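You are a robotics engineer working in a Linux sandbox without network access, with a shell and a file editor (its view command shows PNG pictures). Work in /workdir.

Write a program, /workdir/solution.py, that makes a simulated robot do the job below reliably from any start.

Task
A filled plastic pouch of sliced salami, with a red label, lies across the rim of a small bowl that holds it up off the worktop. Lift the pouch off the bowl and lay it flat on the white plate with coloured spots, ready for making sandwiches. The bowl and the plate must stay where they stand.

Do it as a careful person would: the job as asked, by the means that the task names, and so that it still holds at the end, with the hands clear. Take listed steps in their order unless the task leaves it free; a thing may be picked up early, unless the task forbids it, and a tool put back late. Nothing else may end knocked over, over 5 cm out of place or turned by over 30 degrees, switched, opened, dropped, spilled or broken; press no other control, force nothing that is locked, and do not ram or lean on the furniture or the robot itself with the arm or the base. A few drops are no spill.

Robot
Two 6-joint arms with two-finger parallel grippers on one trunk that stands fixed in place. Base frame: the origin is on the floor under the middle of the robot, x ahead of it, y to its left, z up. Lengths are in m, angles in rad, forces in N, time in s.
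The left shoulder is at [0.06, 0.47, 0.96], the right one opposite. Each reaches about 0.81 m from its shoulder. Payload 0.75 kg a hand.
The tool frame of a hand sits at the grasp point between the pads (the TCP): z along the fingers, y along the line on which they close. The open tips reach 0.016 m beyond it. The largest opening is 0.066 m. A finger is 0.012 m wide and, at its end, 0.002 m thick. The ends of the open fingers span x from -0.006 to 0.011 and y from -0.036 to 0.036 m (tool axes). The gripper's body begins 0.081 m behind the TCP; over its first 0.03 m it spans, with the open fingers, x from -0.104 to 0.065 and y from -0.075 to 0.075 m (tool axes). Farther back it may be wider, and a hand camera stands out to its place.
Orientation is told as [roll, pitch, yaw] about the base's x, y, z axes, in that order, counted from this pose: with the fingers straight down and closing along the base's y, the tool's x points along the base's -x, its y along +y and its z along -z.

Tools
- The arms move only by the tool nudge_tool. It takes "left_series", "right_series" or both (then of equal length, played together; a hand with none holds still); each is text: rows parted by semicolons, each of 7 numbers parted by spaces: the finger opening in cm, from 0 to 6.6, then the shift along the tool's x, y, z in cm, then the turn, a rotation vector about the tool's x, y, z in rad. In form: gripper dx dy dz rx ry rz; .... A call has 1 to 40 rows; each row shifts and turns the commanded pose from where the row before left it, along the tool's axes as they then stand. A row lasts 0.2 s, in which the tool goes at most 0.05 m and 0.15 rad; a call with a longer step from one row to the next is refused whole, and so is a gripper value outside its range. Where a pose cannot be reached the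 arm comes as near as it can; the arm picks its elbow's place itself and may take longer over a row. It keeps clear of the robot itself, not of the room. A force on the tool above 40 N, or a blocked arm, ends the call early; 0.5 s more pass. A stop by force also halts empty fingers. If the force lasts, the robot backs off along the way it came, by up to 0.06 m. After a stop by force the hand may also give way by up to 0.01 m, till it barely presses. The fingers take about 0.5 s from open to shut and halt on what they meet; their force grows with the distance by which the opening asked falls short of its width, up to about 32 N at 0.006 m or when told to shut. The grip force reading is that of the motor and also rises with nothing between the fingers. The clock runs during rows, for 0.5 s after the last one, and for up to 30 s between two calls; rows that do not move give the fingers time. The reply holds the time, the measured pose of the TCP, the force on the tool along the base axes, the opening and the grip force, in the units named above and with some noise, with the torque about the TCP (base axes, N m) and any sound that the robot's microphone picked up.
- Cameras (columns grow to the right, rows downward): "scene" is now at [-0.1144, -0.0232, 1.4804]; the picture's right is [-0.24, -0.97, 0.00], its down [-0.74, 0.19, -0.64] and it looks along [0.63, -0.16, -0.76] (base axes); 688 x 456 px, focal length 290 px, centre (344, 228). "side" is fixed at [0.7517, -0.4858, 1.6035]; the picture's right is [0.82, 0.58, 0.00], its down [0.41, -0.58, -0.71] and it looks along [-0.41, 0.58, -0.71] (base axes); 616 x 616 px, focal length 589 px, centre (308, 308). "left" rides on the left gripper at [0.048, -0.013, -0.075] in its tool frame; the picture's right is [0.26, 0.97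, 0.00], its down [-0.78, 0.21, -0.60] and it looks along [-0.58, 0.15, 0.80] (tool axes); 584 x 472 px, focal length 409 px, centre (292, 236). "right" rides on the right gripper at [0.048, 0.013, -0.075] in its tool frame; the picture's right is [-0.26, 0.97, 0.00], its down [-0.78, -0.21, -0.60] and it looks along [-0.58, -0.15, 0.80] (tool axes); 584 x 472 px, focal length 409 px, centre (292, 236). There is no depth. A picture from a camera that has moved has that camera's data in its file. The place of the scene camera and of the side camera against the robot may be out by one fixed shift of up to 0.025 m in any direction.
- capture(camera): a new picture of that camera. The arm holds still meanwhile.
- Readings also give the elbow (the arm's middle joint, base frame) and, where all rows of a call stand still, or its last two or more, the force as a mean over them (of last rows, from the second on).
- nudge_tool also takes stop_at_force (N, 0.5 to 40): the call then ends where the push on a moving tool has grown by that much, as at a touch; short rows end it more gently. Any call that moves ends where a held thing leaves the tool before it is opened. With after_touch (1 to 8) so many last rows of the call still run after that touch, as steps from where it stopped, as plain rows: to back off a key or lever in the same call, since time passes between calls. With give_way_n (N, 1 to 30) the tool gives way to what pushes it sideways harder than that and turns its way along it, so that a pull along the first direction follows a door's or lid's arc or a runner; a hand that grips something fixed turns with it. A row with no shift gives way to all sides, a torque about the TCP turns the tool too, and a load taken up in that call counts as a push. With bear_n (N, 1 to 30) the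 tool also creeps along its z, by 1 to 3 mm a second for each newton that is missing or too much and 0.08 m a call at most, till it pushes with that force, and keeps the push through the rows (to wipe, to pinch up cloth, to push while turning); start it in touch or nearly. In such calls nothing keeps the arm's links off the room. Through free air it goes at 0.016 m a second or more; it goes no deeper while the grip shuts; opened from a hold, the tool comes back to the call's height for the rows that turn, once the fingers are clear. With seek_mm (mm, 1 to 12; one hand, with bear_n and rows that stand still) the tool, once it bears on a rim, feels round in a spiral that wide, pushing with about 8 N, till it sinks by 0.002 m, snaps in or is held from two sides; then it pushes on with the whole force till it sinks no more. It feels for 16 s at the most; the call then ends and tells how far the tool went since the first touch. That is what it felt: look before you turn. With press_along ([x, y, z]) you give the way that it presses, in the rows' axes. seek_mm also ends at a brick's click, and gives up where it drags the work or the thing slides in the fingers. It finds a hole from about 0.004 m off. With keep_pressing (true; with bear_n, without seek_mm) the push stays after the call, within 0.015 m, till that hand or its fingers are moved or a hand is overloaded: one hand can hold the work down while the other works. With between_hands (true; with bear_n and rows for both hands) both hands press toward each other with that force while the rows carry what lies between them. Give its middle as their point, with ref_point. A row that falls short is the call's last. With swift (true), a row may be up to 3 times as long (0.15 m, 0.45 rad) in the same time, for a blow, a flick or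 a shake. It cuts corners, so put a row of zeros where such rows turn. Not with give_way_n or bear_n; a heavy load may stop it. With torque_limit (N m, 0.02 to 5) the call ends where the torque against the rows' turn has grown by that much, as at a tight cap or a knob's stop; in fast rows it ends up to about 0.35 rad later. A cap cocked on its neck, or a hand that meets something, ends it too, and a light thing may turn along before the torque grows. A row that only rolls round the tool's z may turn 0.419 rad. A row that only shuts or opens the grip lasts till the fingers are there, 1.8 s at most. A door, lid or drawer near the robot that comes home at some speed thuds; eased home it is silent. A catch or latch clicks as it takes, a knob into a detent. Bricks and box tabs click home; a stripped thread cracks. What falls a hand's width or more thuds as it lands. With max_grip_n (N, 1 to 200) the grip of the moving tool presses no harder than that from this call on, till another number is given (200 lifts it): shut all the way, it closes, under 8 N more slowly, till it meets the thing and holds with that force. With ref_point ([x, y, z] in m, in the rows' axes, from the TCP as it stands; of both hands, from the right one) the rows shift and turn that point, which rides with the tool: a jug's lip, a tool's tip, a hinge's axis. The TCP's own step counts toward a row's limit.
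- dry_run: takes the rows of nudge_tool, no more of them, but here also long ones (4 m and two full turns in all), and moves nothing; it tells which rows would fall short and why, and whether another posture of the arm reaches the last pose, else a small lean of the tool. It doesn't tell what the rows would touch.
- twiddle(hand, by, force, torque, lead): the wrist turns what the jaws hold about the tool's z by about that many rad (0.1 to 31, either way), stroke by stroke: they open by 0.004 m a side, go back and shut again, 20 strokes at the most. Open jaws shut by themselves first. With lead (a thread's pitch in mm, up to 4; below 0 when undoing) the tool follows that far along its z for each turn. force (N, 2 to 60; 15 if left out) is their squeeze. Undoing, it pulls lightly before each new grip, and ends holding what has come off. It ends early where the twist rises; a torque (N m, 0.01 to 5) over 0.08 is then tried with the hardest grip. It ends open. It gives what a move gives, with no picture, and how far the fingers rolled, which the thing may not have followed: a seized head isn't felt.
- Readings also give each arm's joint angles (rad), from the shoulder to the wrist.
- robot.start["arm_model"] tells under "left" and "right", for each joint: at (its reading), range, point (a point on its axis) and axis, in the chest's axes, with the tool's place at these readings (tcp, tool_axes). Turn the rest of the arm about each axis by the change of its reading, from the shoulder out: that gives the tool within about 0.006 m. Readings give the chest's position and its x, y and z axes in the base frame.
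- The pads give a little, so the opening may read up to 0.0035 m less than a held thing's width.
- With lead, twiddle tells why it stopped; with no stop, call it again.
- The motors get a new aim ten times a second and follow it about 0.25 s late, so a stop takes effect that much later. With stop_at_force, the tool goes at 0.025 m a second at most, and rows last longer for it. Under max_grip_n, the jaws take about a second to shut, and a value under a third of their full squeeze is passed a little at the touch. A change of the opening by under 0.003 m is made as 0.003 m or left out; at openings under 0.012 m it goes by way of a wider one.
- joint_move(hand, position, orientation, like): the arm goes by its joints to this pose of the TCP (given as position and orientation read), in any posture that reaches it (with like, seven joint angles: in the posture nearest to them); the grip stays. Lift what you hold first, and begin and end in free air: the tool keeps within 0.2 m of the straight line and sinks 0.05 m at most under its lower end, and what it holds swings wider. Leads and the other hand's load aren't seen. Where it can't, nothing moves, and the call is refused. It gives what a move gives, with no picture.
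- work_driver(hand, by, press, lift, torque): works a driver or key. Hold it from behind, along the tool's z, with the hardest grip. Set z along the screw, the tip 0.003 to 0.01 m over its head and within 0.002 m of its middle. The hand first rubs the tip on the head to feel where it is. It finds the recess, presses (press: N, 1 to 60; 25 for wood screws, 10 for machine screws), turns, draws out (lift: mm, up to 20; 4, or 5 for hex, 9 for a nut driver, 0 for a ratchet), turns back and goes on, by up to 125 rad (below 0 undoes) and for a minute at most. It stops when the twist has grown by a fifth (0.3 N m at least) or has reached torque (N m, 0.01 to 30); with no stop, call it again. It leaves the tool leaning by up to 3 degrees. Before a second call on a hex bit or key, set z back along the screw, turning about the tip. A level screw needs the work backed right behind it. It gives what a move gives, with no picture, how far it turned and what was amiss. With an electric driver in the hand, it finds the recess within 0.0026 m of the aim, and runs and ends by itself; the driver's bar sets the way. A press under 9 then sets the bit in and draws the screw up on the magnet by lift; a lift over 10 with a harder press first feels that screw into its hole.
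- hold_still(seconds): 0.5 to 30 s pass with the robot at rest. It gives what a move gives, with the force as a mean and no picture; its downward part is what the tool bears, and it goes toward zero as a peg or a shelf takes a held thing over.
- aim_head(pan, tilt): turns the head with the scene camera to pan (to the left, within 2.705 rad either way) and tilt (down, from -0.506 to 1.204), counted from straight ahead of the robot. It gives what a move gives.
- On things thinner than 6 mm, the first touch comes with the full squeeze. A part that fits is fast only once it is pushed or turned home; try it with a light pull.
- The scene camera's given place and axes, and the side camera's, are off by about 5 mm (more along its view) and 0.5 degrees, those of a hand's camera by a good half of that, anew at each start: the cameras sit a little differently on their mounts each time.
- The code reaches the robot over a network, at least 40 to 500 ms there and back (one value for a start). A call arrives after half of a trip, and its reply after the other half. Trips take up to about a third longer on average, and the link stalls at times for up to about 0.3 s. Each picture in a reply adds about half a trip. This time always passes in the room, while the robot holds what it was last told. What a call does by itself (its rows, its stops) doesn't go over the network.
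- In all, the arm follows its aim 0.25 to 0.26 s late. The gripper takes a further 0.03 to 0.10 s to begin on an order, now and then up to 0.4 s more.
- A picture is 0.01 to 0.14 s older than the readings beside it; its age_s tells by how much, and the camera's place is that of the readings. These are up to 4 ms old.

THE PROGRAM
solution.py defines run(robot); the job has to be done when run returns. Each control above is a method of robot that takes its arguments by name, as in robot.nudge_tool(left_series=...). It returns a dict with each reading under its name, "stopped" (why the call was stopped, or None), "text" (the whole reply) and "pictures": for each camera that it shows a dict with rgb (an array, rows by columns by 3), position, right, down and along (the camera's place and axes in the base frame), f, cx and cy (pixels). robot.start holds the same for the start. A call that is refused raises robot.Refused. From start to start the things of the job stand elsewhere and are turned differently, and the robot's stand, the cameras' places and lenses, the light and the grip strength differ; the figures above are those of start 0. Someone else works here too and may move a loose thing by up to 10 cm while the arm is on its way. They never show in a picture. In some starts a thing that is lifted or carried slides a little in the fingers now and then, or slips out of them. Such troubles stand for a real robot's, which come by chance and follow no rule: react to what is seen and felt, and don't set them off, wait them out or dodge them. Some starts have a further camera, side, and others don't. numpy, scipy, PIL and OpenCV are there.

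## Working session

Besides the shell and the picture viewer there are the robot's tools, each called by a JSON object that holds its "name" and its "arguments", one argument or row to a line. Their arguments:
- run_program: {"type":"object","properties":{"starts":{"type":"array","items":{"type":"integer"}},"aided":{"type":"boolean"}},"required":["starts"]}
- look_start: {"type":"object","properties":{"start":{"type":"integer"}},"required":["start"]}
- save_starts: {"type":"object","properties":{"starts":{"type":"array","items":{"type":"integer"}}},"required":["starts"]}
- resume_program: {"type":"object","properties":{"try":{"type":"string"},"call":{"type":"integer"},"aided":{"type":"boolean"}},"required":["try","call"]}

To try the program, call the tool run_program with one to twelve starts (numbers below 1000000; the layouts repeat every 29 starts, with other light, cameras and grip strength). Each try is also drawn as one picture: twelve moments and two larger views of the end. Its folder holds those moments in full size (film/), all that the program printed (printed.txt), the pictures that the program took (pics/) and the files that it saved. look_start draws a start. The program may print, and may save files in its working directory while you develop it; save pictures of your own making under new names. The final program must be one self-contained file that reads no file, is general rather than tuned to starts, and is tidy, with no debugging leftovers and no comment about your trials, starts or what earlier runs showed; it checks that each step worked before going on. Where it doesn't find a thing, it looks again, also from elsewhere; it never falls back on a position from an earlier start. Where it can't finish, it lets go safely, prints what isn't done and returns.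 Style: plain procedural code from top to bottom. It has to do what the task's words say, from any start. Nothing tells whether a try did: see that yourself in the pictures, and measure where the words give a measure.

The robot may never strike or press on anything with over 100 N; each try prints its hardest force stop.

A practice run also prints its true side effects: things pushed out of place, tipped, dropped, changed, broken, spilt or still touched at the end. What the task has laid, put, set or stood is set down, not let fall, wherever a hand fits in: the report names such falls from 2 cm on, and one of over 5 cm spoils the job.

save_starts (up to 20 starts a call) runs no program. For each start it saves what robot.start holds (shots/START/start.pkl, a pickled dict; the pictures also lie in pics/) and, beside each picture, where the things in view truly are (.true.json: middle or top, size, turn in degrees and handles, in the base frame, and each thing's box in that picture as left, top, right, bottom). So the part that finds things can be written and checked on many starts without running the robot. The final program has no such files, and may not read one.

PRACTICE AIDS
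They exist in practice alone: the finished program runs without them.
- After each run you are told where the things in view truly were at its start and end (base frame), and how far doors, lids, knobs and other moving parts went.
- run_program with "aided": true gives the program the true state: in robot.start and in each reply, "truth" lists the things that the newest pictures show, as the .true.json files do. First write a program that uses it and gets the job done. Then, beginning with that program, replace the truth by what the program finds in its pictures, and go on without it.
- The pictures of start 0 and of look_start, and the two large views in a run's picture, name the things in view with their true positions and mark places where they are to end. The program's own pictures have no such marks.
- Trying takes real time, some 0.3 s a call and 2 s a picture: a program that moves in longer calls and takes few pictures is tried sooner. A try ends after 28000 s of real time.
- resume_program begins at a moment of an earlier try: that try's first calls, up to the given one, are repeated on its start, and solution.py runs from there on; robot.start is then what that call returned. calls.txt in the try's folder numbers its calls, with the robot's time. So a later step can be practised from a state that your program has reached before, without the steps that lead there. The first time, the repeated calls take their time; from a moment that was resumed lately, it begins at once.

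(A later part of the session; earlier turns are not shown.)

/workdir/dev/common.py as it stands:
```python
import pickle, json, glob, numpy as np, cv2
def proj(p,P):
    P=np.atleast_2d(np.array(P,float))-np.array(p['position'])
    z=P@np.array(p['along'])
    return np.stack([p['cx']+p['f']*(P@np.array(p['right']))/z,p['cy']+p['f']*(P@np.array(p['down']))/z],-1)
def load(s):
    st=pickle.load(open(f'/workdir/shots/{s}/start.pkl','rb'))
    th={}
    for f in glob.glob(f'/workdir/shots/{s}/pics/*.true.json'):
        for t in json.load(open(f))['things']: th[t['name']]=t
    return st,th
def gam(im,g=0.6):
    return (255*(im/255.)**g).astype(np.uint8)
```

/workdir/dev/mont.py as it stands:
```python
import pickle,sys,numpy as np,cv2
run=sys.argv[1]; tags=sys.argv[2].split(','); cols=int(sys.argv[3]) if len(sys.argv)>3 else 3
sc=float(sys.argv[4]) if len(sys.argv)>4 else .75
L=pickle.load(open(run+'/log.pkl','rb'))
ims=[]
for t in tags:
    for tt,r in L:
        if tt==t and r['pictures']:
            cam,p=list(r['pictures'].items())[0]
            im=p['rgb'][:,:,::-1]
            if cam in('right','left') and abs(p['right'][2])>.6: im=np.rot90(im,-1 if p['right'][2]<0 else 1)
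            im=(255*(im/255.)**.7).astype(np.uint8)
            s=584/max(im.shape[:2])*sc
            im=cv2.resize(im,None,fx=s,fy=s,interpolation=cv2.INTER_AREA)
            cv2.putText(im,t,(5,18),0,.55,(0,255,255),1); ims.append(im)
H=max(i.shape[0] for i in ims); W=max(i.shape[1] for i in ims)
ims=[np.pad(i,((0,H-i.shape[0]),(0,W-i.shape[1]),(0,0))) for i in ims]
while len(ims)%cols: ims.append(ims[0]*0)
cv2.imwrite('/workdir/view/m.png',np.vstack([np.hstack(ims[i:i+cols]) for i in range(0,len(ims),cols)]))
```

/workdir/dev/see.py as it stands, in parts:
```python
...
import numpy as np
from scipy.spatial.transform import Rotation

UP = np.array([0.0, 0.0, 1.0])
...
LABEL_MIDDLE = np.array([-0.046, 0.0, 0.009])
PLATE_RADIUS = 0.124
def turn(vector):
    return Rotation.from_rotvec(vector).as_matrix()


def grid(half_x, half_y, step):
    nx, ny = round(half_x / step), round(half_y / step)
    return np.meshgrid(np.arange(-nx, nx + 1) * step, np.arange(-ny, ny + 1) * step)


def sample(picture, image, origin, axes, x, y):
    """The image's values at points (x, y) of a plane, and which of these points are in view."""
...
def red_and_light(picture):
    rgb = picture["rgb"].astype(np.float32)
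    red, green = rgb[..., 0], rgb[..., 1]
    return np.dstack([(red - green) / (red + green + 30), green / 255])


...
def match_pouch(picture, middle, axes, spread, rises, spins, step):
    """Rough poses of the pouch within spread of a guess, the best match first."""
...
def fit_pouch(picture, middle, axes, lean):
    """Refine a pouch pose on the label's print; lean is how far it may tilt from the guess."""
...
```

```bash
cd /workdir/dev; cat >> see.py <<'E'


def best_fit(picture, guesses, lean):
    return max((fit_pouch(picture, middle, axes, lean) for _, middle, axes in guesses), key=lambda fit: fit[0])


def match_plate(picture, middle, spread):
    """The rough middle of the bright disc with yellow spots that lies level with a guess."""
    step = 0.004
    x, y = grid(spread + 0.15, spread + 0.15, step)
    rgb, seen = sample(picture, picture["rgb"].astype(np.float32), middle, np.eye(3), x, y)
    light = np.sqrt(rgb.max(2) / 255) * seen
    yellow = (np.minimum(rgb[..., 0], 1.5 * rgb[..., 1]) > 1.8 * rgb[..., 2] + 25) & seen
    radius = np.hypot(*grid(0.15, 0.15, step))

    def mean(image, inner, outer):
        ring = ((radius >= inner) & (radius < outer)).astype(np.float32)
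        return cv2.matchTemplate(image.astype(np.float32), ring / ring.sum(), cv2.TM_CCORR)

    contrast = mean(light, PLATE_RADIUS - 0.02, PLATE_RADIUS) - mean(light, PLATE_RADIUS + 0.004, 0.15)
    scores = contrast * np.minimum(mean(yellow, 0, PLATE_RADIUS) / 0.03, 1)
    row, column = np.unravel_index(scores.argmax(), scores.shape)
    shift = [(column - scores.shape[1] // 2) * step, (row - scores.shape[0] // 2) * step, 0]
    return scores[row, column], middle + shift


def fit_plate(picture, middle):
    """Fit a circle to the plate's rim, level with a guess: share of the rim seen, middle and radius."""
    light = picture["rgb"].max(2).astype(np.float32) / 255
    angles = np.linspace(0, 2 * np.pi, 120, endpoint=False)
    rays = np.column_stack([np.cos(angles), np.sin(angles)])
    radius = PLATE_RADIUS
    for window in (0.025, 0.012):
        radii = radius + np.arange(-window, window, 0.0005)
        profile, seen = sample(picture, light, middle, np.eye(3), np.outer(rays[:, 0], radii), np.outer(rays[:, 1], radii))
        drop = (profile[:, :-10] - profile[:, 10:]) * seen.all(1)[:, None]
        points = rays * radii[drop.argmax(1) + 5, None]
        clear = drop.max(1) > 0.4 * np.percentile(drop.max(1), 75) + 0.02
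        circle = least_squares(lambda c: (np.linalg.norm(points - c[:2], axis=1) - c[2]) * clear,
                               [0, 0, radius], loss="cauchy", f_scale=0.0015)
        middle, radius = middle + [*circle.x[:2], 0], circle.x[2]
    return np.mean(clear & (np.abs(circle.fun) < 0.003)), middle, radius
E
sed -i 's/^from scipy.spatial.transform import Rotation/from scipy.optimize import least_squares\nfrom scipy.spatial.transform import Rotation/' see.py
cat > t_scene.py <<'E'
from common import *; from see import *; import time,sys
np.set_printoptions(precision=1,suppress=True,linewidth=190)
D=[]
for s in range(20):
    st,th=load(s); p=st['pictures']['scene']; t0=time.time()
    c=np.array(th['sliced meat pack']['centre']); pl=np.array(th['spotted plate']['centre'])+[0,0,.01]
    m=match_pouch(p,np.array([.5,0,.94]),np.eye(3),.4,[-.04,.02],np.radians(np.arange(0,360,12)),.005)
    t1=time.time()
    m2=match_pouch(p,m[0][1],m[0][2],.08,np.arange(-.06,.061,.015),[-.1,0,.1],.003)
    q,cc,R=best_fit(p,m2[:2],.02); q2,c2,R2=fit_pouch(p,cc,R,.3)
    sc,pm=match_plate(p,np.array([.5,0,cc[2]-.058]),.5)
    sh,pm,rad=fit_plate(p,pm)
    rel=(pm-cc)-(pl-c); D.append(np.r_[(cc-c)*1000,rel[:2]*1000,rad*1000])
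    print(s,'%.2f %.2f %.2f'%(m[0][0],m2[0][0],q),(cc-c)*1000,np.degrees(Rotation.from_matrix(R).as_rotvec()),'free',np.degrees(Rotation.from_matrix(R2).as_rotvec()),'plate %.2f %.2f %.1f'%(sc,sh,rad*1000),'rel',rel[:2]*1000,'%.1f %.1f'%(t1-t0,time.time()-t1))
print(np.mean(D,0),np.std(D,0))
E
python3 t_scene.py
```

```text
0 0.72 0.76 0.77 [17.4 -2.5 -4.7] [-0.6 -1.3 -0. ] free [-1.  -2.  -0.4] plate 0.27 0.54 125.1 rel [-3.8 -0.9] 0.1 0.8
1 0.72 0.75 0.80 [ 8.6 22.1  1. ] [ 0.  -1.1  0. ] free [-0.1 -1.7 -0.1] plate 0.35 0.82 124.5 rel [-7.3  2.2] 0.1 0.9
2 0.71 0.73 0.76 [ 1.9 10.4 -3.2] [-0.1 -1.   0. ] free [-0.7 -2.2 -0.2] plate 0.36 0.90 126.7 rel [-1.9 -4.5] 0.1 0.8
3 0.74 0.79 0.83 [24.2  2.4  3.7] [-0.4 -1.8 -0.2] free [-0.7 -2.6 -0.4] plate 0.40 0.97 126.4 rel [-5.6 -0.9] 0.1 0.7
4 0.73 0.75 0.76 [27.6 -0.8  2. ] [-0.4 -1.6 -0.4] free [-1.  -2.5 -0.6] plate 0.42 0.99 126.4 rel [-6.  -2.7] 0.1 0.8
5 0.74 0.77 0.81 [-11.8   2.7   5.5] [-0.5 -1.4  0.7] free [-1.1 -2.3  0.5] plate 0.26 0.68 125.8 rel [-0.5 -0.2] 0.1 0.7
6 0.74 0.75 0.78 [13.7 10.5  1.4] [-0.3 -1.8  0.4] free [-0.8 -3.   0.1] plate 0.38 0.95 124.9 rel [-3.1  0.7] 0.1 0.7
7 0.75 0.77 0.80 [  4.6 -11.5   4.8] [-0.5 -1.4  0.2] free [-1.2 -2.7 -0.1] plate 0.38 0.95 126.0 rel [-3.  -0.6] 0.1 0.7
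8 0.72 0.78 0.77 [17.1  2.8 14.5] [-0.4 -1.5 -0.9] free [-0.7 -2.3 -1.2] plate 0.39 0.97 125.1 rel [-11.6   0.4] 0.1 0.6
9 0.73 0.78 0.80 [19.7 -7.8  3.9] [-0.4 -1.3  0.3] free [-1.1 -2.2  0.1] plate 0.25 0.68 126.2 rel [-3.  -1.7] 0.1 0.8
10 0.69 0.76 0.76 [-4.6  4.9  9.6] [-0.8 -1.7 -0.1] free [-1.5 -3.  -0.6] plate 0.36 0.94 125.5 rel [-4.  -0.1] 0.1 0.7
11 0.68 0.71 0.77 [ 2.1 -5.  -0.5] [-0.5 -1.2 -0.2] free [-0.9 -2.  -0.4] plate 0.34 0.84 126.5 rel [-2.9 -3.2] 0.1 0.7
12 0.76 0.79 0.78 [17.  -3.8  2.3] [-0.6 -1.6  0.5] free [-0.9 -2.4  0.2] plate 0.39 0.96 125.8 rel [ 0.2 -1.7] 0.1 0.7
13 0.71 0.77 0.81 [-2.2 -4.7  3.7] [-0.5 -1.4 -0.4] free [-0.9 -2.1 -0.7] plate 0.33 0.75 126.3 rel [-5.  -2.4] 0.1 0.6
14 0.69 0.70 0.78 [22.3 12.9  1.5] [-0.3 -1.  -0.3] free [-0.5 -1.8 -0.6] plate 0.28 0.74 126.2 rel [-3.9 -2.6] 0.1 0.7
15 0.74 0.76 0.79 [-7.6  3.1  0.8] [-0.4 -1.6  0.3] free [-0.7 -2.5  0.1] plate 0.38 0.90 125.7 rel [-2.4 -0. ] 0.1 0.8
16 0.77 0.78 0.82 [ 15.7 -11.4   1.2] [-0.3 -1.5 -0.1] free [-0.5 -2.2 -0.3] plate 0.36 0.67 126.0 rel [-4.1 -2.1] 0.1 0.5
17 0.71 0.79 0.77 [20.3 -0.4 16. ] [-0.7 -1.5  0.2] free [-1.1 -2.4 -0.1] plate 0.35 0.81 125.7 rel [-1.9 -1.7] 0.1 0.8
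18 0.74 0.76 0.78 [16.9 14.2  2.8] [ 0.  -1.6 -0.2] free [ 0.1 -2.4 -0.4] plate 0.21 0.62 125.4 rel [-4.1 -0.9] 0.1 0.7
19 0.73 0.76 0.82 [-14.2  18.1  12.1] [ 0.1 -1.5  0.6] free [ 0.1 -2.3  0.5] plate 0.35 0.82 125.0 rel [-3.2  0.7] 0.1 0.7
[  9.4   2.8   3.9  -3.9  -1.1 125.8] [12.2  9.2  5.2  2.5  1.5  0.6]
```

```bash
cd /workdir/dev; cat > t_bias.py <<'E'
from common import *; import see; from see import *
np.set_printoptions(precision=1,suppress=True,linewidth=190)
orig=see.red_and_light
def lin(p):
    f=p['rgb'].astype(np.float32)/255; return np.dstack([f[...,0]-f[...,1],f[...,1]])
def lin2(p):
    f=p['rgb'].astype(np.float32)/255; return np.dstack([f[...,0]-.5*f[...,1]-.5*f[...,2],f[...,1]])
def mid(p):
    f=p['rgb'].astype(np.float32); return np.dstack([(f[...,0]-f[...,1])/(f[...,0]+f[...,1]+200),f[...,1]/255])
for cam in('scene','side'):
  G=[]
  for s in range(20):
    st,th=load(s); p=st['pictures'][cam]; c=np.array(th['sliced meat pack']['centre']); see.red_and_light=orig
    m=match_pouch(p,c,np.eye(3),.08,np.arange(-.045,.046,.015),[0],.003); G.append((p,c,m[0]))
  for name,fn in(('ratio',orig),('mid',mid),('lin',lin)):
    see.red_and_light=fn; D=[]
    for p,c,m in G:
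        q,cc,R=fit_pouch(p,m[1],m[2],.3)
        D.append(np.r_[q*100,(cc+R@LABEL_MIDDLE-c-LABEL_MIDDLE)*1000,np.degrees(Rotation.from_matrix(R).as_rotvec()),(np.linalg.norm(cc-p['position'])/np.linalg.norm(c-p['position'])-1)*100])
    print(cam,name,np.median(D,0),np.std(D,0))
E
python3 t_bias.py
```

```text
scene ratio [78.9 15.5  2.6  0.4 -0.8 -2.3 -0.2  0.8] [ 2.  12.3  9.2  5.   0.4  0.4  0.4  1.3]
scene mid [80.7 18.   2.7 -1.4 -0.5 -2.1 -0.3  1.3] [ 1.7 12.4  9.2  4.8  0.4  0.3  0.4  1.3]
scene lin [80.6 20.2  2.9 -2.6 -0.5 -1.8 -0.4  1.6] [ 1.7 12.5  9.2  4.8  0.3  0.3  0.4  1.3]
side ratio [74.   0.7  1.   9.6  0.2  0.2  0.2 -0.6] [3.7 9.5 9.  5.  0.7 0.5 0.4 0.8]
side mid [78.2  1.6  2.7  7.5  0.2  0.2  0.2 -0.3] [2.8 9.4 8.9 4.7 0.6 0.4 0.4 0.8]
side lin [78.9  1.9  3.4  6.2  0.2  0.   0.2 -0.1] [2.6 9.8 8.7 4.7 0.6 0.4 0.3 0.8]
```

```bash
cd /workdir/dev; sed -i 's|(red - green) / (red + green + 30), green / 255|(red - green) / (red + green + 60), green / 255|' see.py
cat > act.py <<'E'


def pose_of(reading, hand="right"):
    axes = Rotation.from_euler("xyz", reading[hand + "_orientation"]).as_matrix() @ FINGERS_DOWN
    return np.array(reading[hand + "_position"]), axes


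def way(heading):
    return np.array([np.cos(heading), np.sin(heading), 0.0])


def heading_of(vector):
    return np.arctan2(vector[1], vector[0])


def hand_axes(heading, pitch, roll=0.0):
    """Fingers along heading and pitched down; without roll, one finger lies above the other."""
    level = np.array([[0.0, 0.0, 1.0], [-1.0, 0.0, 0.0], [0.0, -1.0, 0.0]])
    return turn(heading * UP) @ turn([0, pitch, 0]) @ level @ turn(roll * UP)


def send(job, position, axes, opening, stride, hand="right", least_rows=1):
    """One straight move by the difference between the pose read and the pose wanted; False if it was cut short."""
    here, facing = pose_of(job["reading"], hand)
    twist = Rotation.from_matrix(facing.T @ axes).as_rotvec()
    count = int(np.clip(np.ceil(max(np.linalg.norm(position - here) / stride, np.linalg.norm(twist) / (4 * stride))), least_rows, 40))
    first = job["reading"][hand + "_gripper_width"] if opening > 0 else 0.0
    rows = []
    for k in range(count):
        shift = (facing @ turn(twist * k / count)).T @ (position - here) / count
        width = np.clip(first + (opening - first) * (k + 1) / count, 0, OPEN)
        rows.append(" ".join(f"{value:.4f}" for value in (100 * width, *(100 * shift), *(twist / count))))
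    job["reading"] = job["robot"].nudge_tool(**{hand + "_series": "; ".join(rows)})
    return not job["reading"]["stopped"] and "out of reach" not in job["reading"]["text"]


def move(job, position, axes, opening, tolerance=0.012, stride=0.025, hand="right"):
    """Go to a pose, and make up for the joints' friction until the reading is within tolerance."""
    for _ in range(6):
        if not send(job, position, axes, opening, stride, hand):
            return False
        miss = np.linalg.norm(pose_of(job["reading"], hand)[0] - position)
        if miss < tolerance:
            break
    return miss < tolerance + 0.006


def set_jaws(job, opening):
    send(job, *pose_of(job["reading"]), opening, 0.025, least_rows=5)


def picture_from(job, camera):
    return job["robot"].capture(camera=camera)["pictures"][camera]


def look_with_hand(job, middle, axes, heading, distance, spread, roll=-1.35):
    facing = hand_axes(heading, 0.12, roll)
    sight = facing @ (-HAND_CAMERA / np.linalg.norm(HAND_CAMERA))
    position = middle + axes @ LABEL_MIDDLE - distance * sight - facing @ HAND_CAMERA
    move(job, position, facing, OPEN, 0.008)
    picture = picture_from(job, "right")
    guesses = match_pouch(picture, middle, axes, 2 * spread, np.linspace(-spread, spread, 9), [-0.1, 0, 0.1], 0.003)
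    return best_fit(picture, guesses[:3], 0.15)


def run(robot):
    job = {"robot": robot, "reading": robot.start}
    move(job, np.array([0.20, -0.10, 1.03]), hand_axes(0.26, 0.15), OPEN)
    picture = picture_from(job, "scene")
    m = match_pouch(picture, np.array([.5, 0, .94]), np.eye(3), .4, [-.04, .02], np.radians(np.arange(0, 360, 12)), .005)
    m = match_pouch(picture, m[0][1], m[0][2], .08, np.arange(-.06, .061, .015), [-.1, 0, .1], .003)
    q, seen, axes = best_fit(picture, m[:2], .02)
    level = turn(heading_of(axes[:, 0]) * UP)
    _, plate = match_plate(picture, np.array([.5, 0, seen[2] - .058]), .5)
    share, plate, radius = fit_plate(picture, plate)
    print("scene", q, seen, plate, share, radius)
    heading = heading_of(level[:, 0]) + np.radians(24)
    middle, axes = seen, level
    for distance, spread, roll in ((0.26, 0.045, -1.35), (0.20, 0.015, -1.35), (0.20, 0.015, -0.7)):
        q, middle, axes = look_with_hand(job, middle, axes, heading, distance, spread, roll)
        here = pose_of(job["reading"])[0]
        skew = axes @ level.T
        pouch = here + skew.T @ (middle - here)
        print("hand", round(q, 2), (pouch - seen) * 1000, np.degrees(Rotation.from_matrix(skew).as_rotvec()))
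        if roll < -1:
            keep = pouch, skew
    pouch, skew = keep
    grip = pouch + level @ [-0.091, -0.038, 0.008]
    facing = skew @ hand_axes(heading, 0.06)
    move(job, grip - 0.07 * way(heading) + 0.06 * UP, facing, OPEN)
    move(job, grip - 0.065 * way(heading), facing, OPEN, 0.004, 0.015)
    move(job, grip - 0.03 * way(heading), facing, OPEN, 0.004, 0.01)
    move(job, grip, facing, OPEN, 0.002, 0.01)
    picture_from(job, "right"); picture_from(job, "side")
    set_jaws(job, 0.03)
    set_jaws(job, 0.0)
    picture_from(job, "right"); picture_from(job, "side")
    move(job, grip + 0.045 * UP, facing, 0.0, 0.01, 0.015)
    picture_from(job, "right"); picture_from(job, "side"); picture_from(job, "scene")
    held = level @ [0.091, 0.038, 0]
    ph = PLACE_HEADING
    spin = turn((ph - heading) * UP)
    target = plate + (pouch - seen) - spin @ held
    rim = pouch[2] - 0.058
    target[2] = grip[2] + 0.045
    move(job, target, skew @ hand_axes(ph, 0.06), 0.0, 0.005, 0.02)
    picture_from(job, "right"); picture_from(job, "side"); picture_from(job, "scene")
    target[2] = rim + 0.009 + 0.22 * np.sin(0.2)
    move(job, target, skew @ hand_axes(ph, 0.2), 0.0, 0.003, 0.01)
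    picture_from(job, "right"); picture_from(job, "side")
    tilt = hand_axes(ph, 0.45)
    tip = target + 0.016 * way(ph); tip[2] = rim + 0.004
    low = tip - tilt @ [0, 0.035, 0.016]
    move(job, low, skew @ tilt, OPEN, 0.003, 0.005)
    picture_from(job, "right"); picture_from(job, "side")
    for back in (0.02, 0.04, 0.06):
        move(job, low - back * way(ph), skew @ tilt, OPEN, 0.004, 0.005)
        picture_from(job, "right")
    picture_from(job, "side")
    move(job, low - 0.07 * way(ph) + 0.07 * UP, skew @ tilt, OPEN)
    picture_from(job, "right"); picture_from(job, "scene")


PLACE_HEADING = 0.0
FINGERS_DOWN = np.diag([-1.0, 1.0, -1.0])
HAND_CAMERA = np.array([0.048, 0.013, -0.075])
OPEN = 0.066
E
cat > tail.py <<'E'


_run = run
def run(robot):
    import pickle, traceback, sys
    np.set_printoptions(precision=3, suppress=True, linewidth=200)
    log = [("start", robot.start)]
    lines = []
    class Proxy:
        start = robot.start
        Refused = robot.Refused
        def __getattr__(self, name):
            def call(**k):
                r = getattr(robot, name)(**k)
                f = sys._getframe(1); names = []
                while f and f.f_code.co_filename == __run_file and len(names) < 6:
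                    names.append(f"{f.f_code.co_name}:{f.f_lineno}"); f = f.f_back
                n = len(log); log.append((f"{n}", dict(r, call=name, args=k)))
                s = f"{n} {name[:5]} {k.get('camera','')} " + "<".join(x for x in names if x.split(':')[0] not in ('send', 'move', 'picture_from', 'run') or x.startswith('run'))[:60]
                if "right_position" in r:
                    p, R = pose_of(r)
                    s += f" t{r['time']} {p} h{np.degrees(heading_of(R[:,2])):.0f} p{np.degrees(-np.arcsin(R[2,2])):.1f} w{r['right_gripper_width']*1000:.1f} Fz{r['right_wrist_force'][2]} {r['stopped'] or ''}"
                    s += " ".join(l for l in r['text'].split('\n') if any(w in l for w in ('reach', 'sound', 'thud', 'heard', 'slip')))
                if name == "dry_run": s += r['text']
                if name == "capture":
                    for t in r.get("truth", []):
                        if t["name"] == "sliced meat pack": s += f" TRUE {t['centre']} y{t['yaw']} t{t['tilt']} {t['foot_top_z']}"
                lines.append(s)
                return r
            return call
    __run_file = _run.__code__.co_filename
    try:
        _run(Proxy())
    finally:
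        pickle.dump(log, open("log.pkl", "wb")); open("log.txt", "w").write("\n".join(lines) + "\n")
E
cat see.py act.py tail.py > ../solution.py
```

```text
(no output)
```

{"name": "run_program", "arguments": {
  "starts": [0],
  "aided": true
}}

```text
start 0: the program crashed; ended at 5 s after 1 calls; force stops 0; side effects: none; picture: runs/006_start0/film.png
truly, at the start (base frame, m): sliced meat pack middle [0.5, 0.13, 0.967], turned 0.0 degrees; spotted plate middle [0.495, -0.118, 0.899], turned -89.0 degrees; cereal bowl middle [0.5, 0.13, 0.924], turned -90.0 degrees; sandwich pack cover middle [0.706, 0.735, 0.939], turned -96.0 degrees; mug middle [0.67, 0.865, 0.937], turned -140.0 degrees; sandwich pack cover middle [0.701, 0.624, 0.939], turned -82.0 degrees; ham sandwich middle [0.71, 0.735, 0.916]; cheese sandwich middle [0.705, 0.624, 0.915]; sandwich pack middle [0.71, 0.735, 0.894], turned -96.0 degrees; sandwich pack middle [0.705, 0.625, 0.894], turned -82.0 degrees
truly, at the end (base frame, m): sliced meat pack middle [0.5, 0.13, 0.967], turned 0.0 degrees; spotted plate middle [0.495, -0.118, 0.899], turned -89.0 degrees; cereal bowl middle [0.5, 0.13, 0.924], turned -90.0 degrees; sandwich pack cover middle [0.706, 0.735, 0.939], turned -96.0 degrees; mug middle [0.67, 0.865, 0.937], turned -140.0 degrees; sandwich pack cover middle [0.701, 0.624, 0.939], turned -82.0 degrees; ham sandwich middle [0.71, 0.735, 0.916]; cheese sandwich middle [0.705, 0.624, 0.915]; sandwich pack middle [0.71, 0.735, 0.894], turned -96.0 degrees; sandwich pack middle [0.705, 0.625, 0.894], turned -82.0 degrees
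Traceback (most recent call last):
  File "solution.py", line 331, in run
    _run(Proxy())
    ~~~~^^^^^^^^^
  File "solution.py", line 239, in run
    move(job, np.array([0.20, -0.10, 1.03]), hand_axes(0.26, 0.15), OPEN)
    ~~~~^^^^^^^^^^^^^^^^^^^^^^^^^^^^^^^^^^^^^^^^^^^^^^^^^^^^^^^^^^^^^^^^^
  File "solution.py", line 211, in move
    if not send(job, position, axes, opening, stride, hand):
           ~~~~^^^^^^^^^^^^^^^^^^^^^^^^^^^^^^^^^^^^^^^^^^^^
  File "solution.py", line 204, in send
    job["reading"] = job["robot"].nudge_tool(**{hand + "_series": "; ".join(rows)})
                     ~~~~~~~~~~~~~~~~~~~~~~~^^^^^^^^^^^^^^^^^^^^^^^^^^^^^^^^^^^^^^^
  File "solution.py", line 314, in call
    while f and f.f_code.co_filename == __run_file and len(names) < 6:
                                        ^^^^^^^^^^
NameError: name '_Proxy__run_file' is not defined
```

```bash
cd /workdir/dev; sed -i 's/__run_file/run_file/g' tail.py; cat see.py act.py tail.py > ../solution.py
```

```text
(no output)
```

{"name": "run_program", "arguments": {
  "starts": [0],
  "aided": true
}}

```text
start 0: the program ran to its end; ended at 70 s after 56 calls; force stops 0; side effects: none; picture: runs/007_start0/film.png
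truly, at the start (base frame, m): sliced meat pack middle [0.5, 0.13, 0.967], turned 0.0 degrees; spotted plate middle [0.495, -0.118, 0.899], turned -89.0 degrees; cereal bowl middle [0.5, 0.13, 0.924], turned -90.0 degrees; sandwich pack cover middle [0.706, 0.735, 0.939], turned -96.0 degrees; mug middle [0.67, 0.865, 0.937], turned -140.0 degrees; sandwich pack cover middle [0.701, 0.624, 0.939], turned -82.0 degrees; ham sandwich middle [0.71, 0.735, 0.916]; cheese sandwich middle [0.705, 0.624, 0.915]; sandwich pack middle [0.71, 0.735, 0.894], turned -96.0 degrees; sandwich pack middle [0.705, 0.625, 0.894], turned -82.0 degrees
truly, at the end (base frame, m): sliced meat pack middle [0.463, -0.127, 0.916], turned -25.0 degrees; spotted plate middle [0.496, -0.12, 0.899], turned -91.0 degrees; cereal bowl middle [0.5, 0.13, 0.924], turned -90.0 degrees; sandwich pack cover middle [0.706, 0.735, 0.939], turned -96.0 degrees; mug middle [0.67, 0.865, 0.937], turned -140.0 degrees; sandwich pack cover middle [0.701, 0.624, 0.939], turned -82.0 degrees; ham sandwich middle [0.71, 0.735, 0.916]; cheese sandwich middle [0.705, 0.624, 0.915]; sandwich pack middle [0.71, 0.735, 0.894], turned -96.0 degrees; sandwich pack middle [0.705, 0.625, 0.894], turned -82.0 degrees
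scene 0.781829136621995 [0.518 0.128 0.962] [ 0.509 -0.122  0.904] 0.9916666666666667 0.1257374758560264
hand 0.75 [-28.191  14.5     9.916] [ 0.173 -2.216  2.351]
hand 0.73 [-27.775  13.598  10.46 ] [ 0.199 -2.175  2.457]
hand 0.79 [-29.146  14.407   8.588] [ 0.292 -1.829  2.549]
```

```bash
cd /workdir; cut -c1-170 runs/007_start0/log.txt | sed 's/run:[0-9]*$//; s/<run:3[0-9]*//' | tail -n +10; python3 dev/mont.py runs/007_start0 $(awk '/captu/{printf "%s,",$1}' runs/007_start0/log.txt | cut -d, -f4-) 6 .45
```

```text
10 captu right look_with_hand:232<run:251 TRUE [0.5, 0.13, 0.967] y0.0 t0 [0.958, 0.976]
11 nudge  run:261 t21.2 [0.337 0.074 1.04 ] h26 p1.5 w65.9 Fz-3.9 
12 nudge  run:262 t23.0 [0.337 0.077 1.003] h27 p-0.3 w65.9 Fz4.9 
13 nudge  run:262 t24.2 [0.339 0.077 0.983] h26 p1.1 w65.9 Fz2.5 
14 nudge  run:263 t25.8 [0.372 0.088 0.973] h26 p2.0 w65.9 Fz2.8 
15 nudge  run:263 t27.0 [0.372 0.092 0.978] h27 p1.4 w65.9 Fz2.4 
16 nudge  run:264 t28.4 [0.398 0.103 0.984] h27 p1.2 w65.9 Fz2.9 
17 nudge  run:264 t29.4 [0.399 0.104 0.98 ] h26 p1.5 w65.9 Fz2.8 
18 captu right run:265 TRUE [0.5, 0.13, 0.967] y0.0 t0 [0.958, 0.976]
19 captu side run:265 TRUE [0.5, 0.13, 0.967] y0.0 t0 [0.958, 0.976]
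20 nudge  set_jaws:220<run:266 t32.2 [0.4   0.104 0.98 ] h26 p1.5 w30.1 Fz2.8 
21 nudge  set_jaws:220<run:267 t34.2 [0.4   0.104 0.98 ] h26 p1.4 w17.3 Fz4.0 
22 captu right run:268 TRUE [0.501, 0.13, 0.971] y0.0 t3 [0.955, 0.986]
23 captu side run:268 TRUE [0.501, 0.13, 0.971] y0.0 t3 [0.955, 0.986]
24 nudge  run:269 t36.8 [0.4   0.104 0.993] h26 p3.5 w17.3 Fz-10.4 
25 nudge  run:269 t38.2 [0.4   0.103 1.025] h26 p1.6 w17.3 Fz-10.3 
26 captu right run:270 TRUE [0.501, 0.13, 1.016] y0.0 t2 [1.002, 1.03]
27 captu side run:270 TRUE [0.501, 0.13, 1.017] y0.0 t2 [1.002, 1.031]
28 captu scene run:270 TRUE [0.501, 0.13, 1.017] y0.0 t2 [1.003, 1.031]
29 nudge  run:277 t42.7 [ 0.381 -0.104  1.035] h3 p0.7 w17.3 Fz-6.4 
30 nudge  run:277 t43.7 [ 0.383 -0.109  1.034] h2 p1.1 w17.3 Fz-1.1 
31 nudge  run:277 t44.8 [ 0.384 -0.109  1.03 ] h2 p1.0 w17.3 Fz1.8 
32 nudge  run:277 t45.9 [ 0.384 -0.108  1.025] h2 p1.2 w17.3 Fz1.6 
33 captu right run:278 TRUE [0.493, -0.13, 1.015] y-27.0 t3 [0.998, 1.031]
34 captu side run:278 TRUE [0.493, -0.13, 1.015] y-27.0 t3 [0.998, 1.031]
35 captu scene run:278 TRUE [0.493, -0.13, 1.015] y-27.0 t3 [0.998, 1.031]
36 nudge  run:280 t49.5 [ 0.382 -0.102  0.971] h3 p8.9 w17.3 Fz3.9 
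37 nudge  run:280 t50.5 [ 0.384 -0.105  0.966] h3 p9.3 w17.3 Fz3.5 
38 captu right run:281 TRUE [0.49, -0.126, 0.943] y-27.0 t11 [0.91, 0.976]
39 captu side run:281 TRUE [0.49, -0.126, 0.942] y-27.0 t11 [0.909, 0.975]
40 nudge  run:285 t54.9 [ 0.398 -0.108  0.95 ] h2 p23.6 w65.0 Fz-2.3 
41 nudge  run:285 t56.1 [ 0.399 -0.108  0.95 ] h2 p24.3 w65.3 Fz-5.9 
42 nudge  run:285 t57.4 [ 0.4   -0.107  0.952] h2 p24.0 w65.8 Fz-7.2 
43 nudge  run:285 t58.4 [ 0.4   -0.106  0.956] h2 p23.8 w65.8 Fz-10.0 
44 captu right run:286 TRUE [0.487, -0.128, 0.927] y-28.0 t10 [0.905, 0.948]
45 captu side run:286 TRUE [0.487, -0.128, 0.927] y-28.0 t10 [0.905, 0.948]
46 nudge  run:288 t61.2 [ 0.382 -0.103  0.963] h3 p23.3 w65.8 Fz-5.9 
47 nudge  run:288 t62.4 [ 0.379 -0.107  0.959] h2 p23.3 w65.8 Fz-5.1 
48 captu right run:289 TRUE [0.469, -0.128, 0.922] y-28.0 t10 [0.894, 0.95]
49 nudge  run:288 t64.5 [ 0.359 -0.106  0.955] h3 p23.4 w65.8 Fz-6.5 
50 captu right run:289 TRUE [0.464, -0.129, 0.917] y-28.0 t7 [0.894, 0.941]
51 nudge  run:288 t66.6 [ 0.341 -0.106  0.957] h3 p23.6 w65.6 Fz-6.1 
52 captu right run:289 TRUE [0.463, -0.129, 0.917] y-27.0 t5 [0.898, 0.937]
53 captu side run:290 TRUE [0.463, -0.129, 0.917] y-27.0 t5 [0.898, 0.937]
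54 nudge  run:291 t69.1 [ 0.328 -0.109  1.023] h3 p23.7 w65.6 Fz-8.3 
55 captu right run:292 TRUE [0.463, -0.127, 0.916] y-25.0 t1 [0.905, 0.928]
56 captu scene run:292 TRUE [0.463, -0.127, 0.916] y-25.0 t1 [0.905, 0.928]
```

View /workdir/view/m.png

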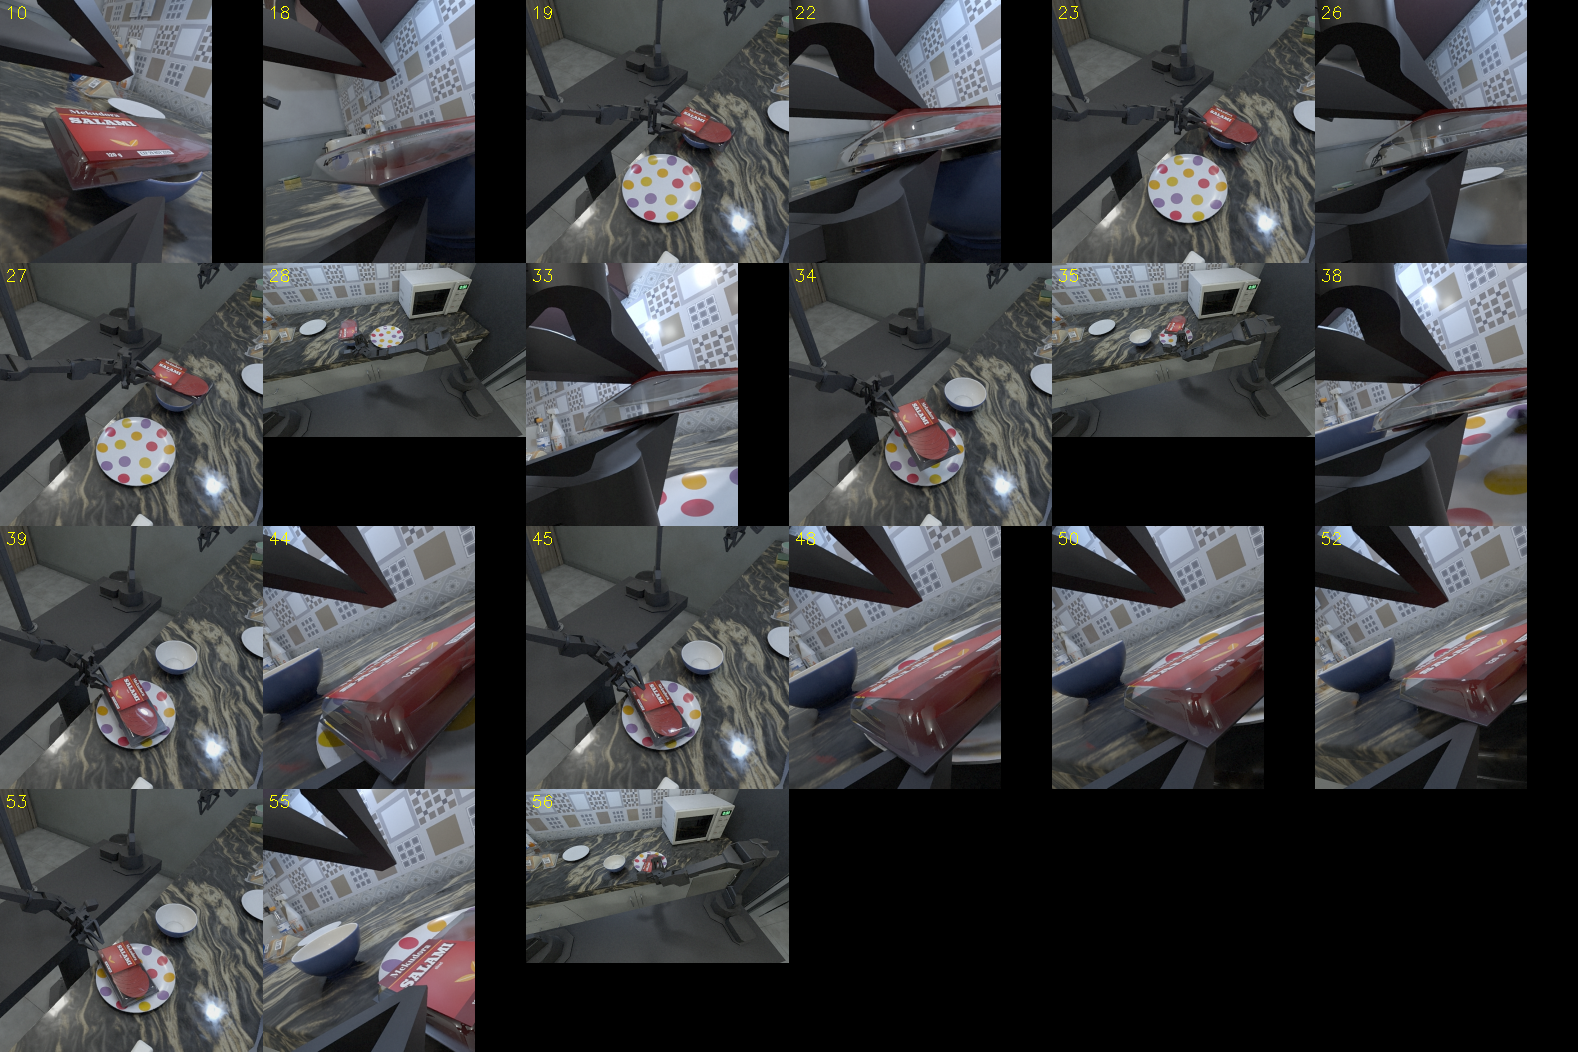

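```bash
cd /workdir/dev; cat > t_held.py <<'E'
from common import *; from see import *; import sys
np.set_printoptions(precision=1,suppress=True,linewidth=190)
for run in sys.argv[1:]:
  L=pickle.load(open(run+'/log.pkl','rb')); ref=None
  for t,r in L[1:]:
    if r['call']=='capture' and r['args']['camera']=='scene':
        p=r['pictures']['scene']; T={x['name']:x for x in r['truth']}
        c=np.array(T['sliced meat pack']['centre']); pl=np.array(T['spotted plate']['centre'])+[0,0,.01]; yaw=np.radians(T['sliced meat pack']['yaw'])
        m=match_pouch(p,c+(0 if ref is None else ref),turn(yaw*UP),.07,np.linspace(-.045,.045,7) if ref is None else [-.015,0,.015],[-.2,-.1,0,.1,.2],.003)
        q,cc,R=best_fit(p,m[:2],.05)
        if ref is None: ref=cc-c
        sc,pm=match_plate(p,pl+ref+[.03,.03,0],.15); sh,pm,rad=fit_plate(p,pm)
        print(t,'%.2f %.2f'%(m[0][0],q),(cc-c-ref)*1000,np.degrees(Rotation.from_matrix(R@turn(-yaw*UP)).as_rotvec()),'t',T['sliced meat pack']['tilt'],'plate %.2f %.2f %.1f'%(sc,sh,rad*1000),(pm-pl-ref)*1000)
E
python3 t_held.py ../runs/007_start0
python3 - <<'E'
import pickle,cv2,numpy as np
L=dict(pickle.load(open('/workdir/runs/007_start0/log.pkl','rb')))
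ims=[cv2.resize(L[k]['pictures']['scene']['rgb'][110:270,170:400,::-1],None,fx=2.2,fy=2.2,interpolation=cv2.INTER_CUBIC) for k in('28','35','56')]
cv2.imwrite('/workdir/view/m.png',(255*(np.hstack(ims)/255)**.7).astype(np.uint8))
E
```

```text
2 0.75 0.79 [0. 0. 0.] [-0.9 -1.7 -0.3] t 0 plate 0.40 0.99 125.6 [-3.9 -1.6  0. ]
28 0.69 0.73 [-0.4  0.3  1.1] [-2.2  0.5 -0.3] t 2 plate 0.37 0.92 125.6 [-3.5 -1.6  0. ]
35 0.66 0.73 [-0.9 -1.8  1.8] [-2.   1.8 -0.4] t 3 plate 0.10 0.49 125.5 [-3.6 -1.6  0. ]
56 0.45 0.51 [ 0.5 -2.7  0.1] [-0.7 -0.3 -0. ] t 1 plate 0.26 0.72 125.5 [-3.7 -2.1  0. ]
```

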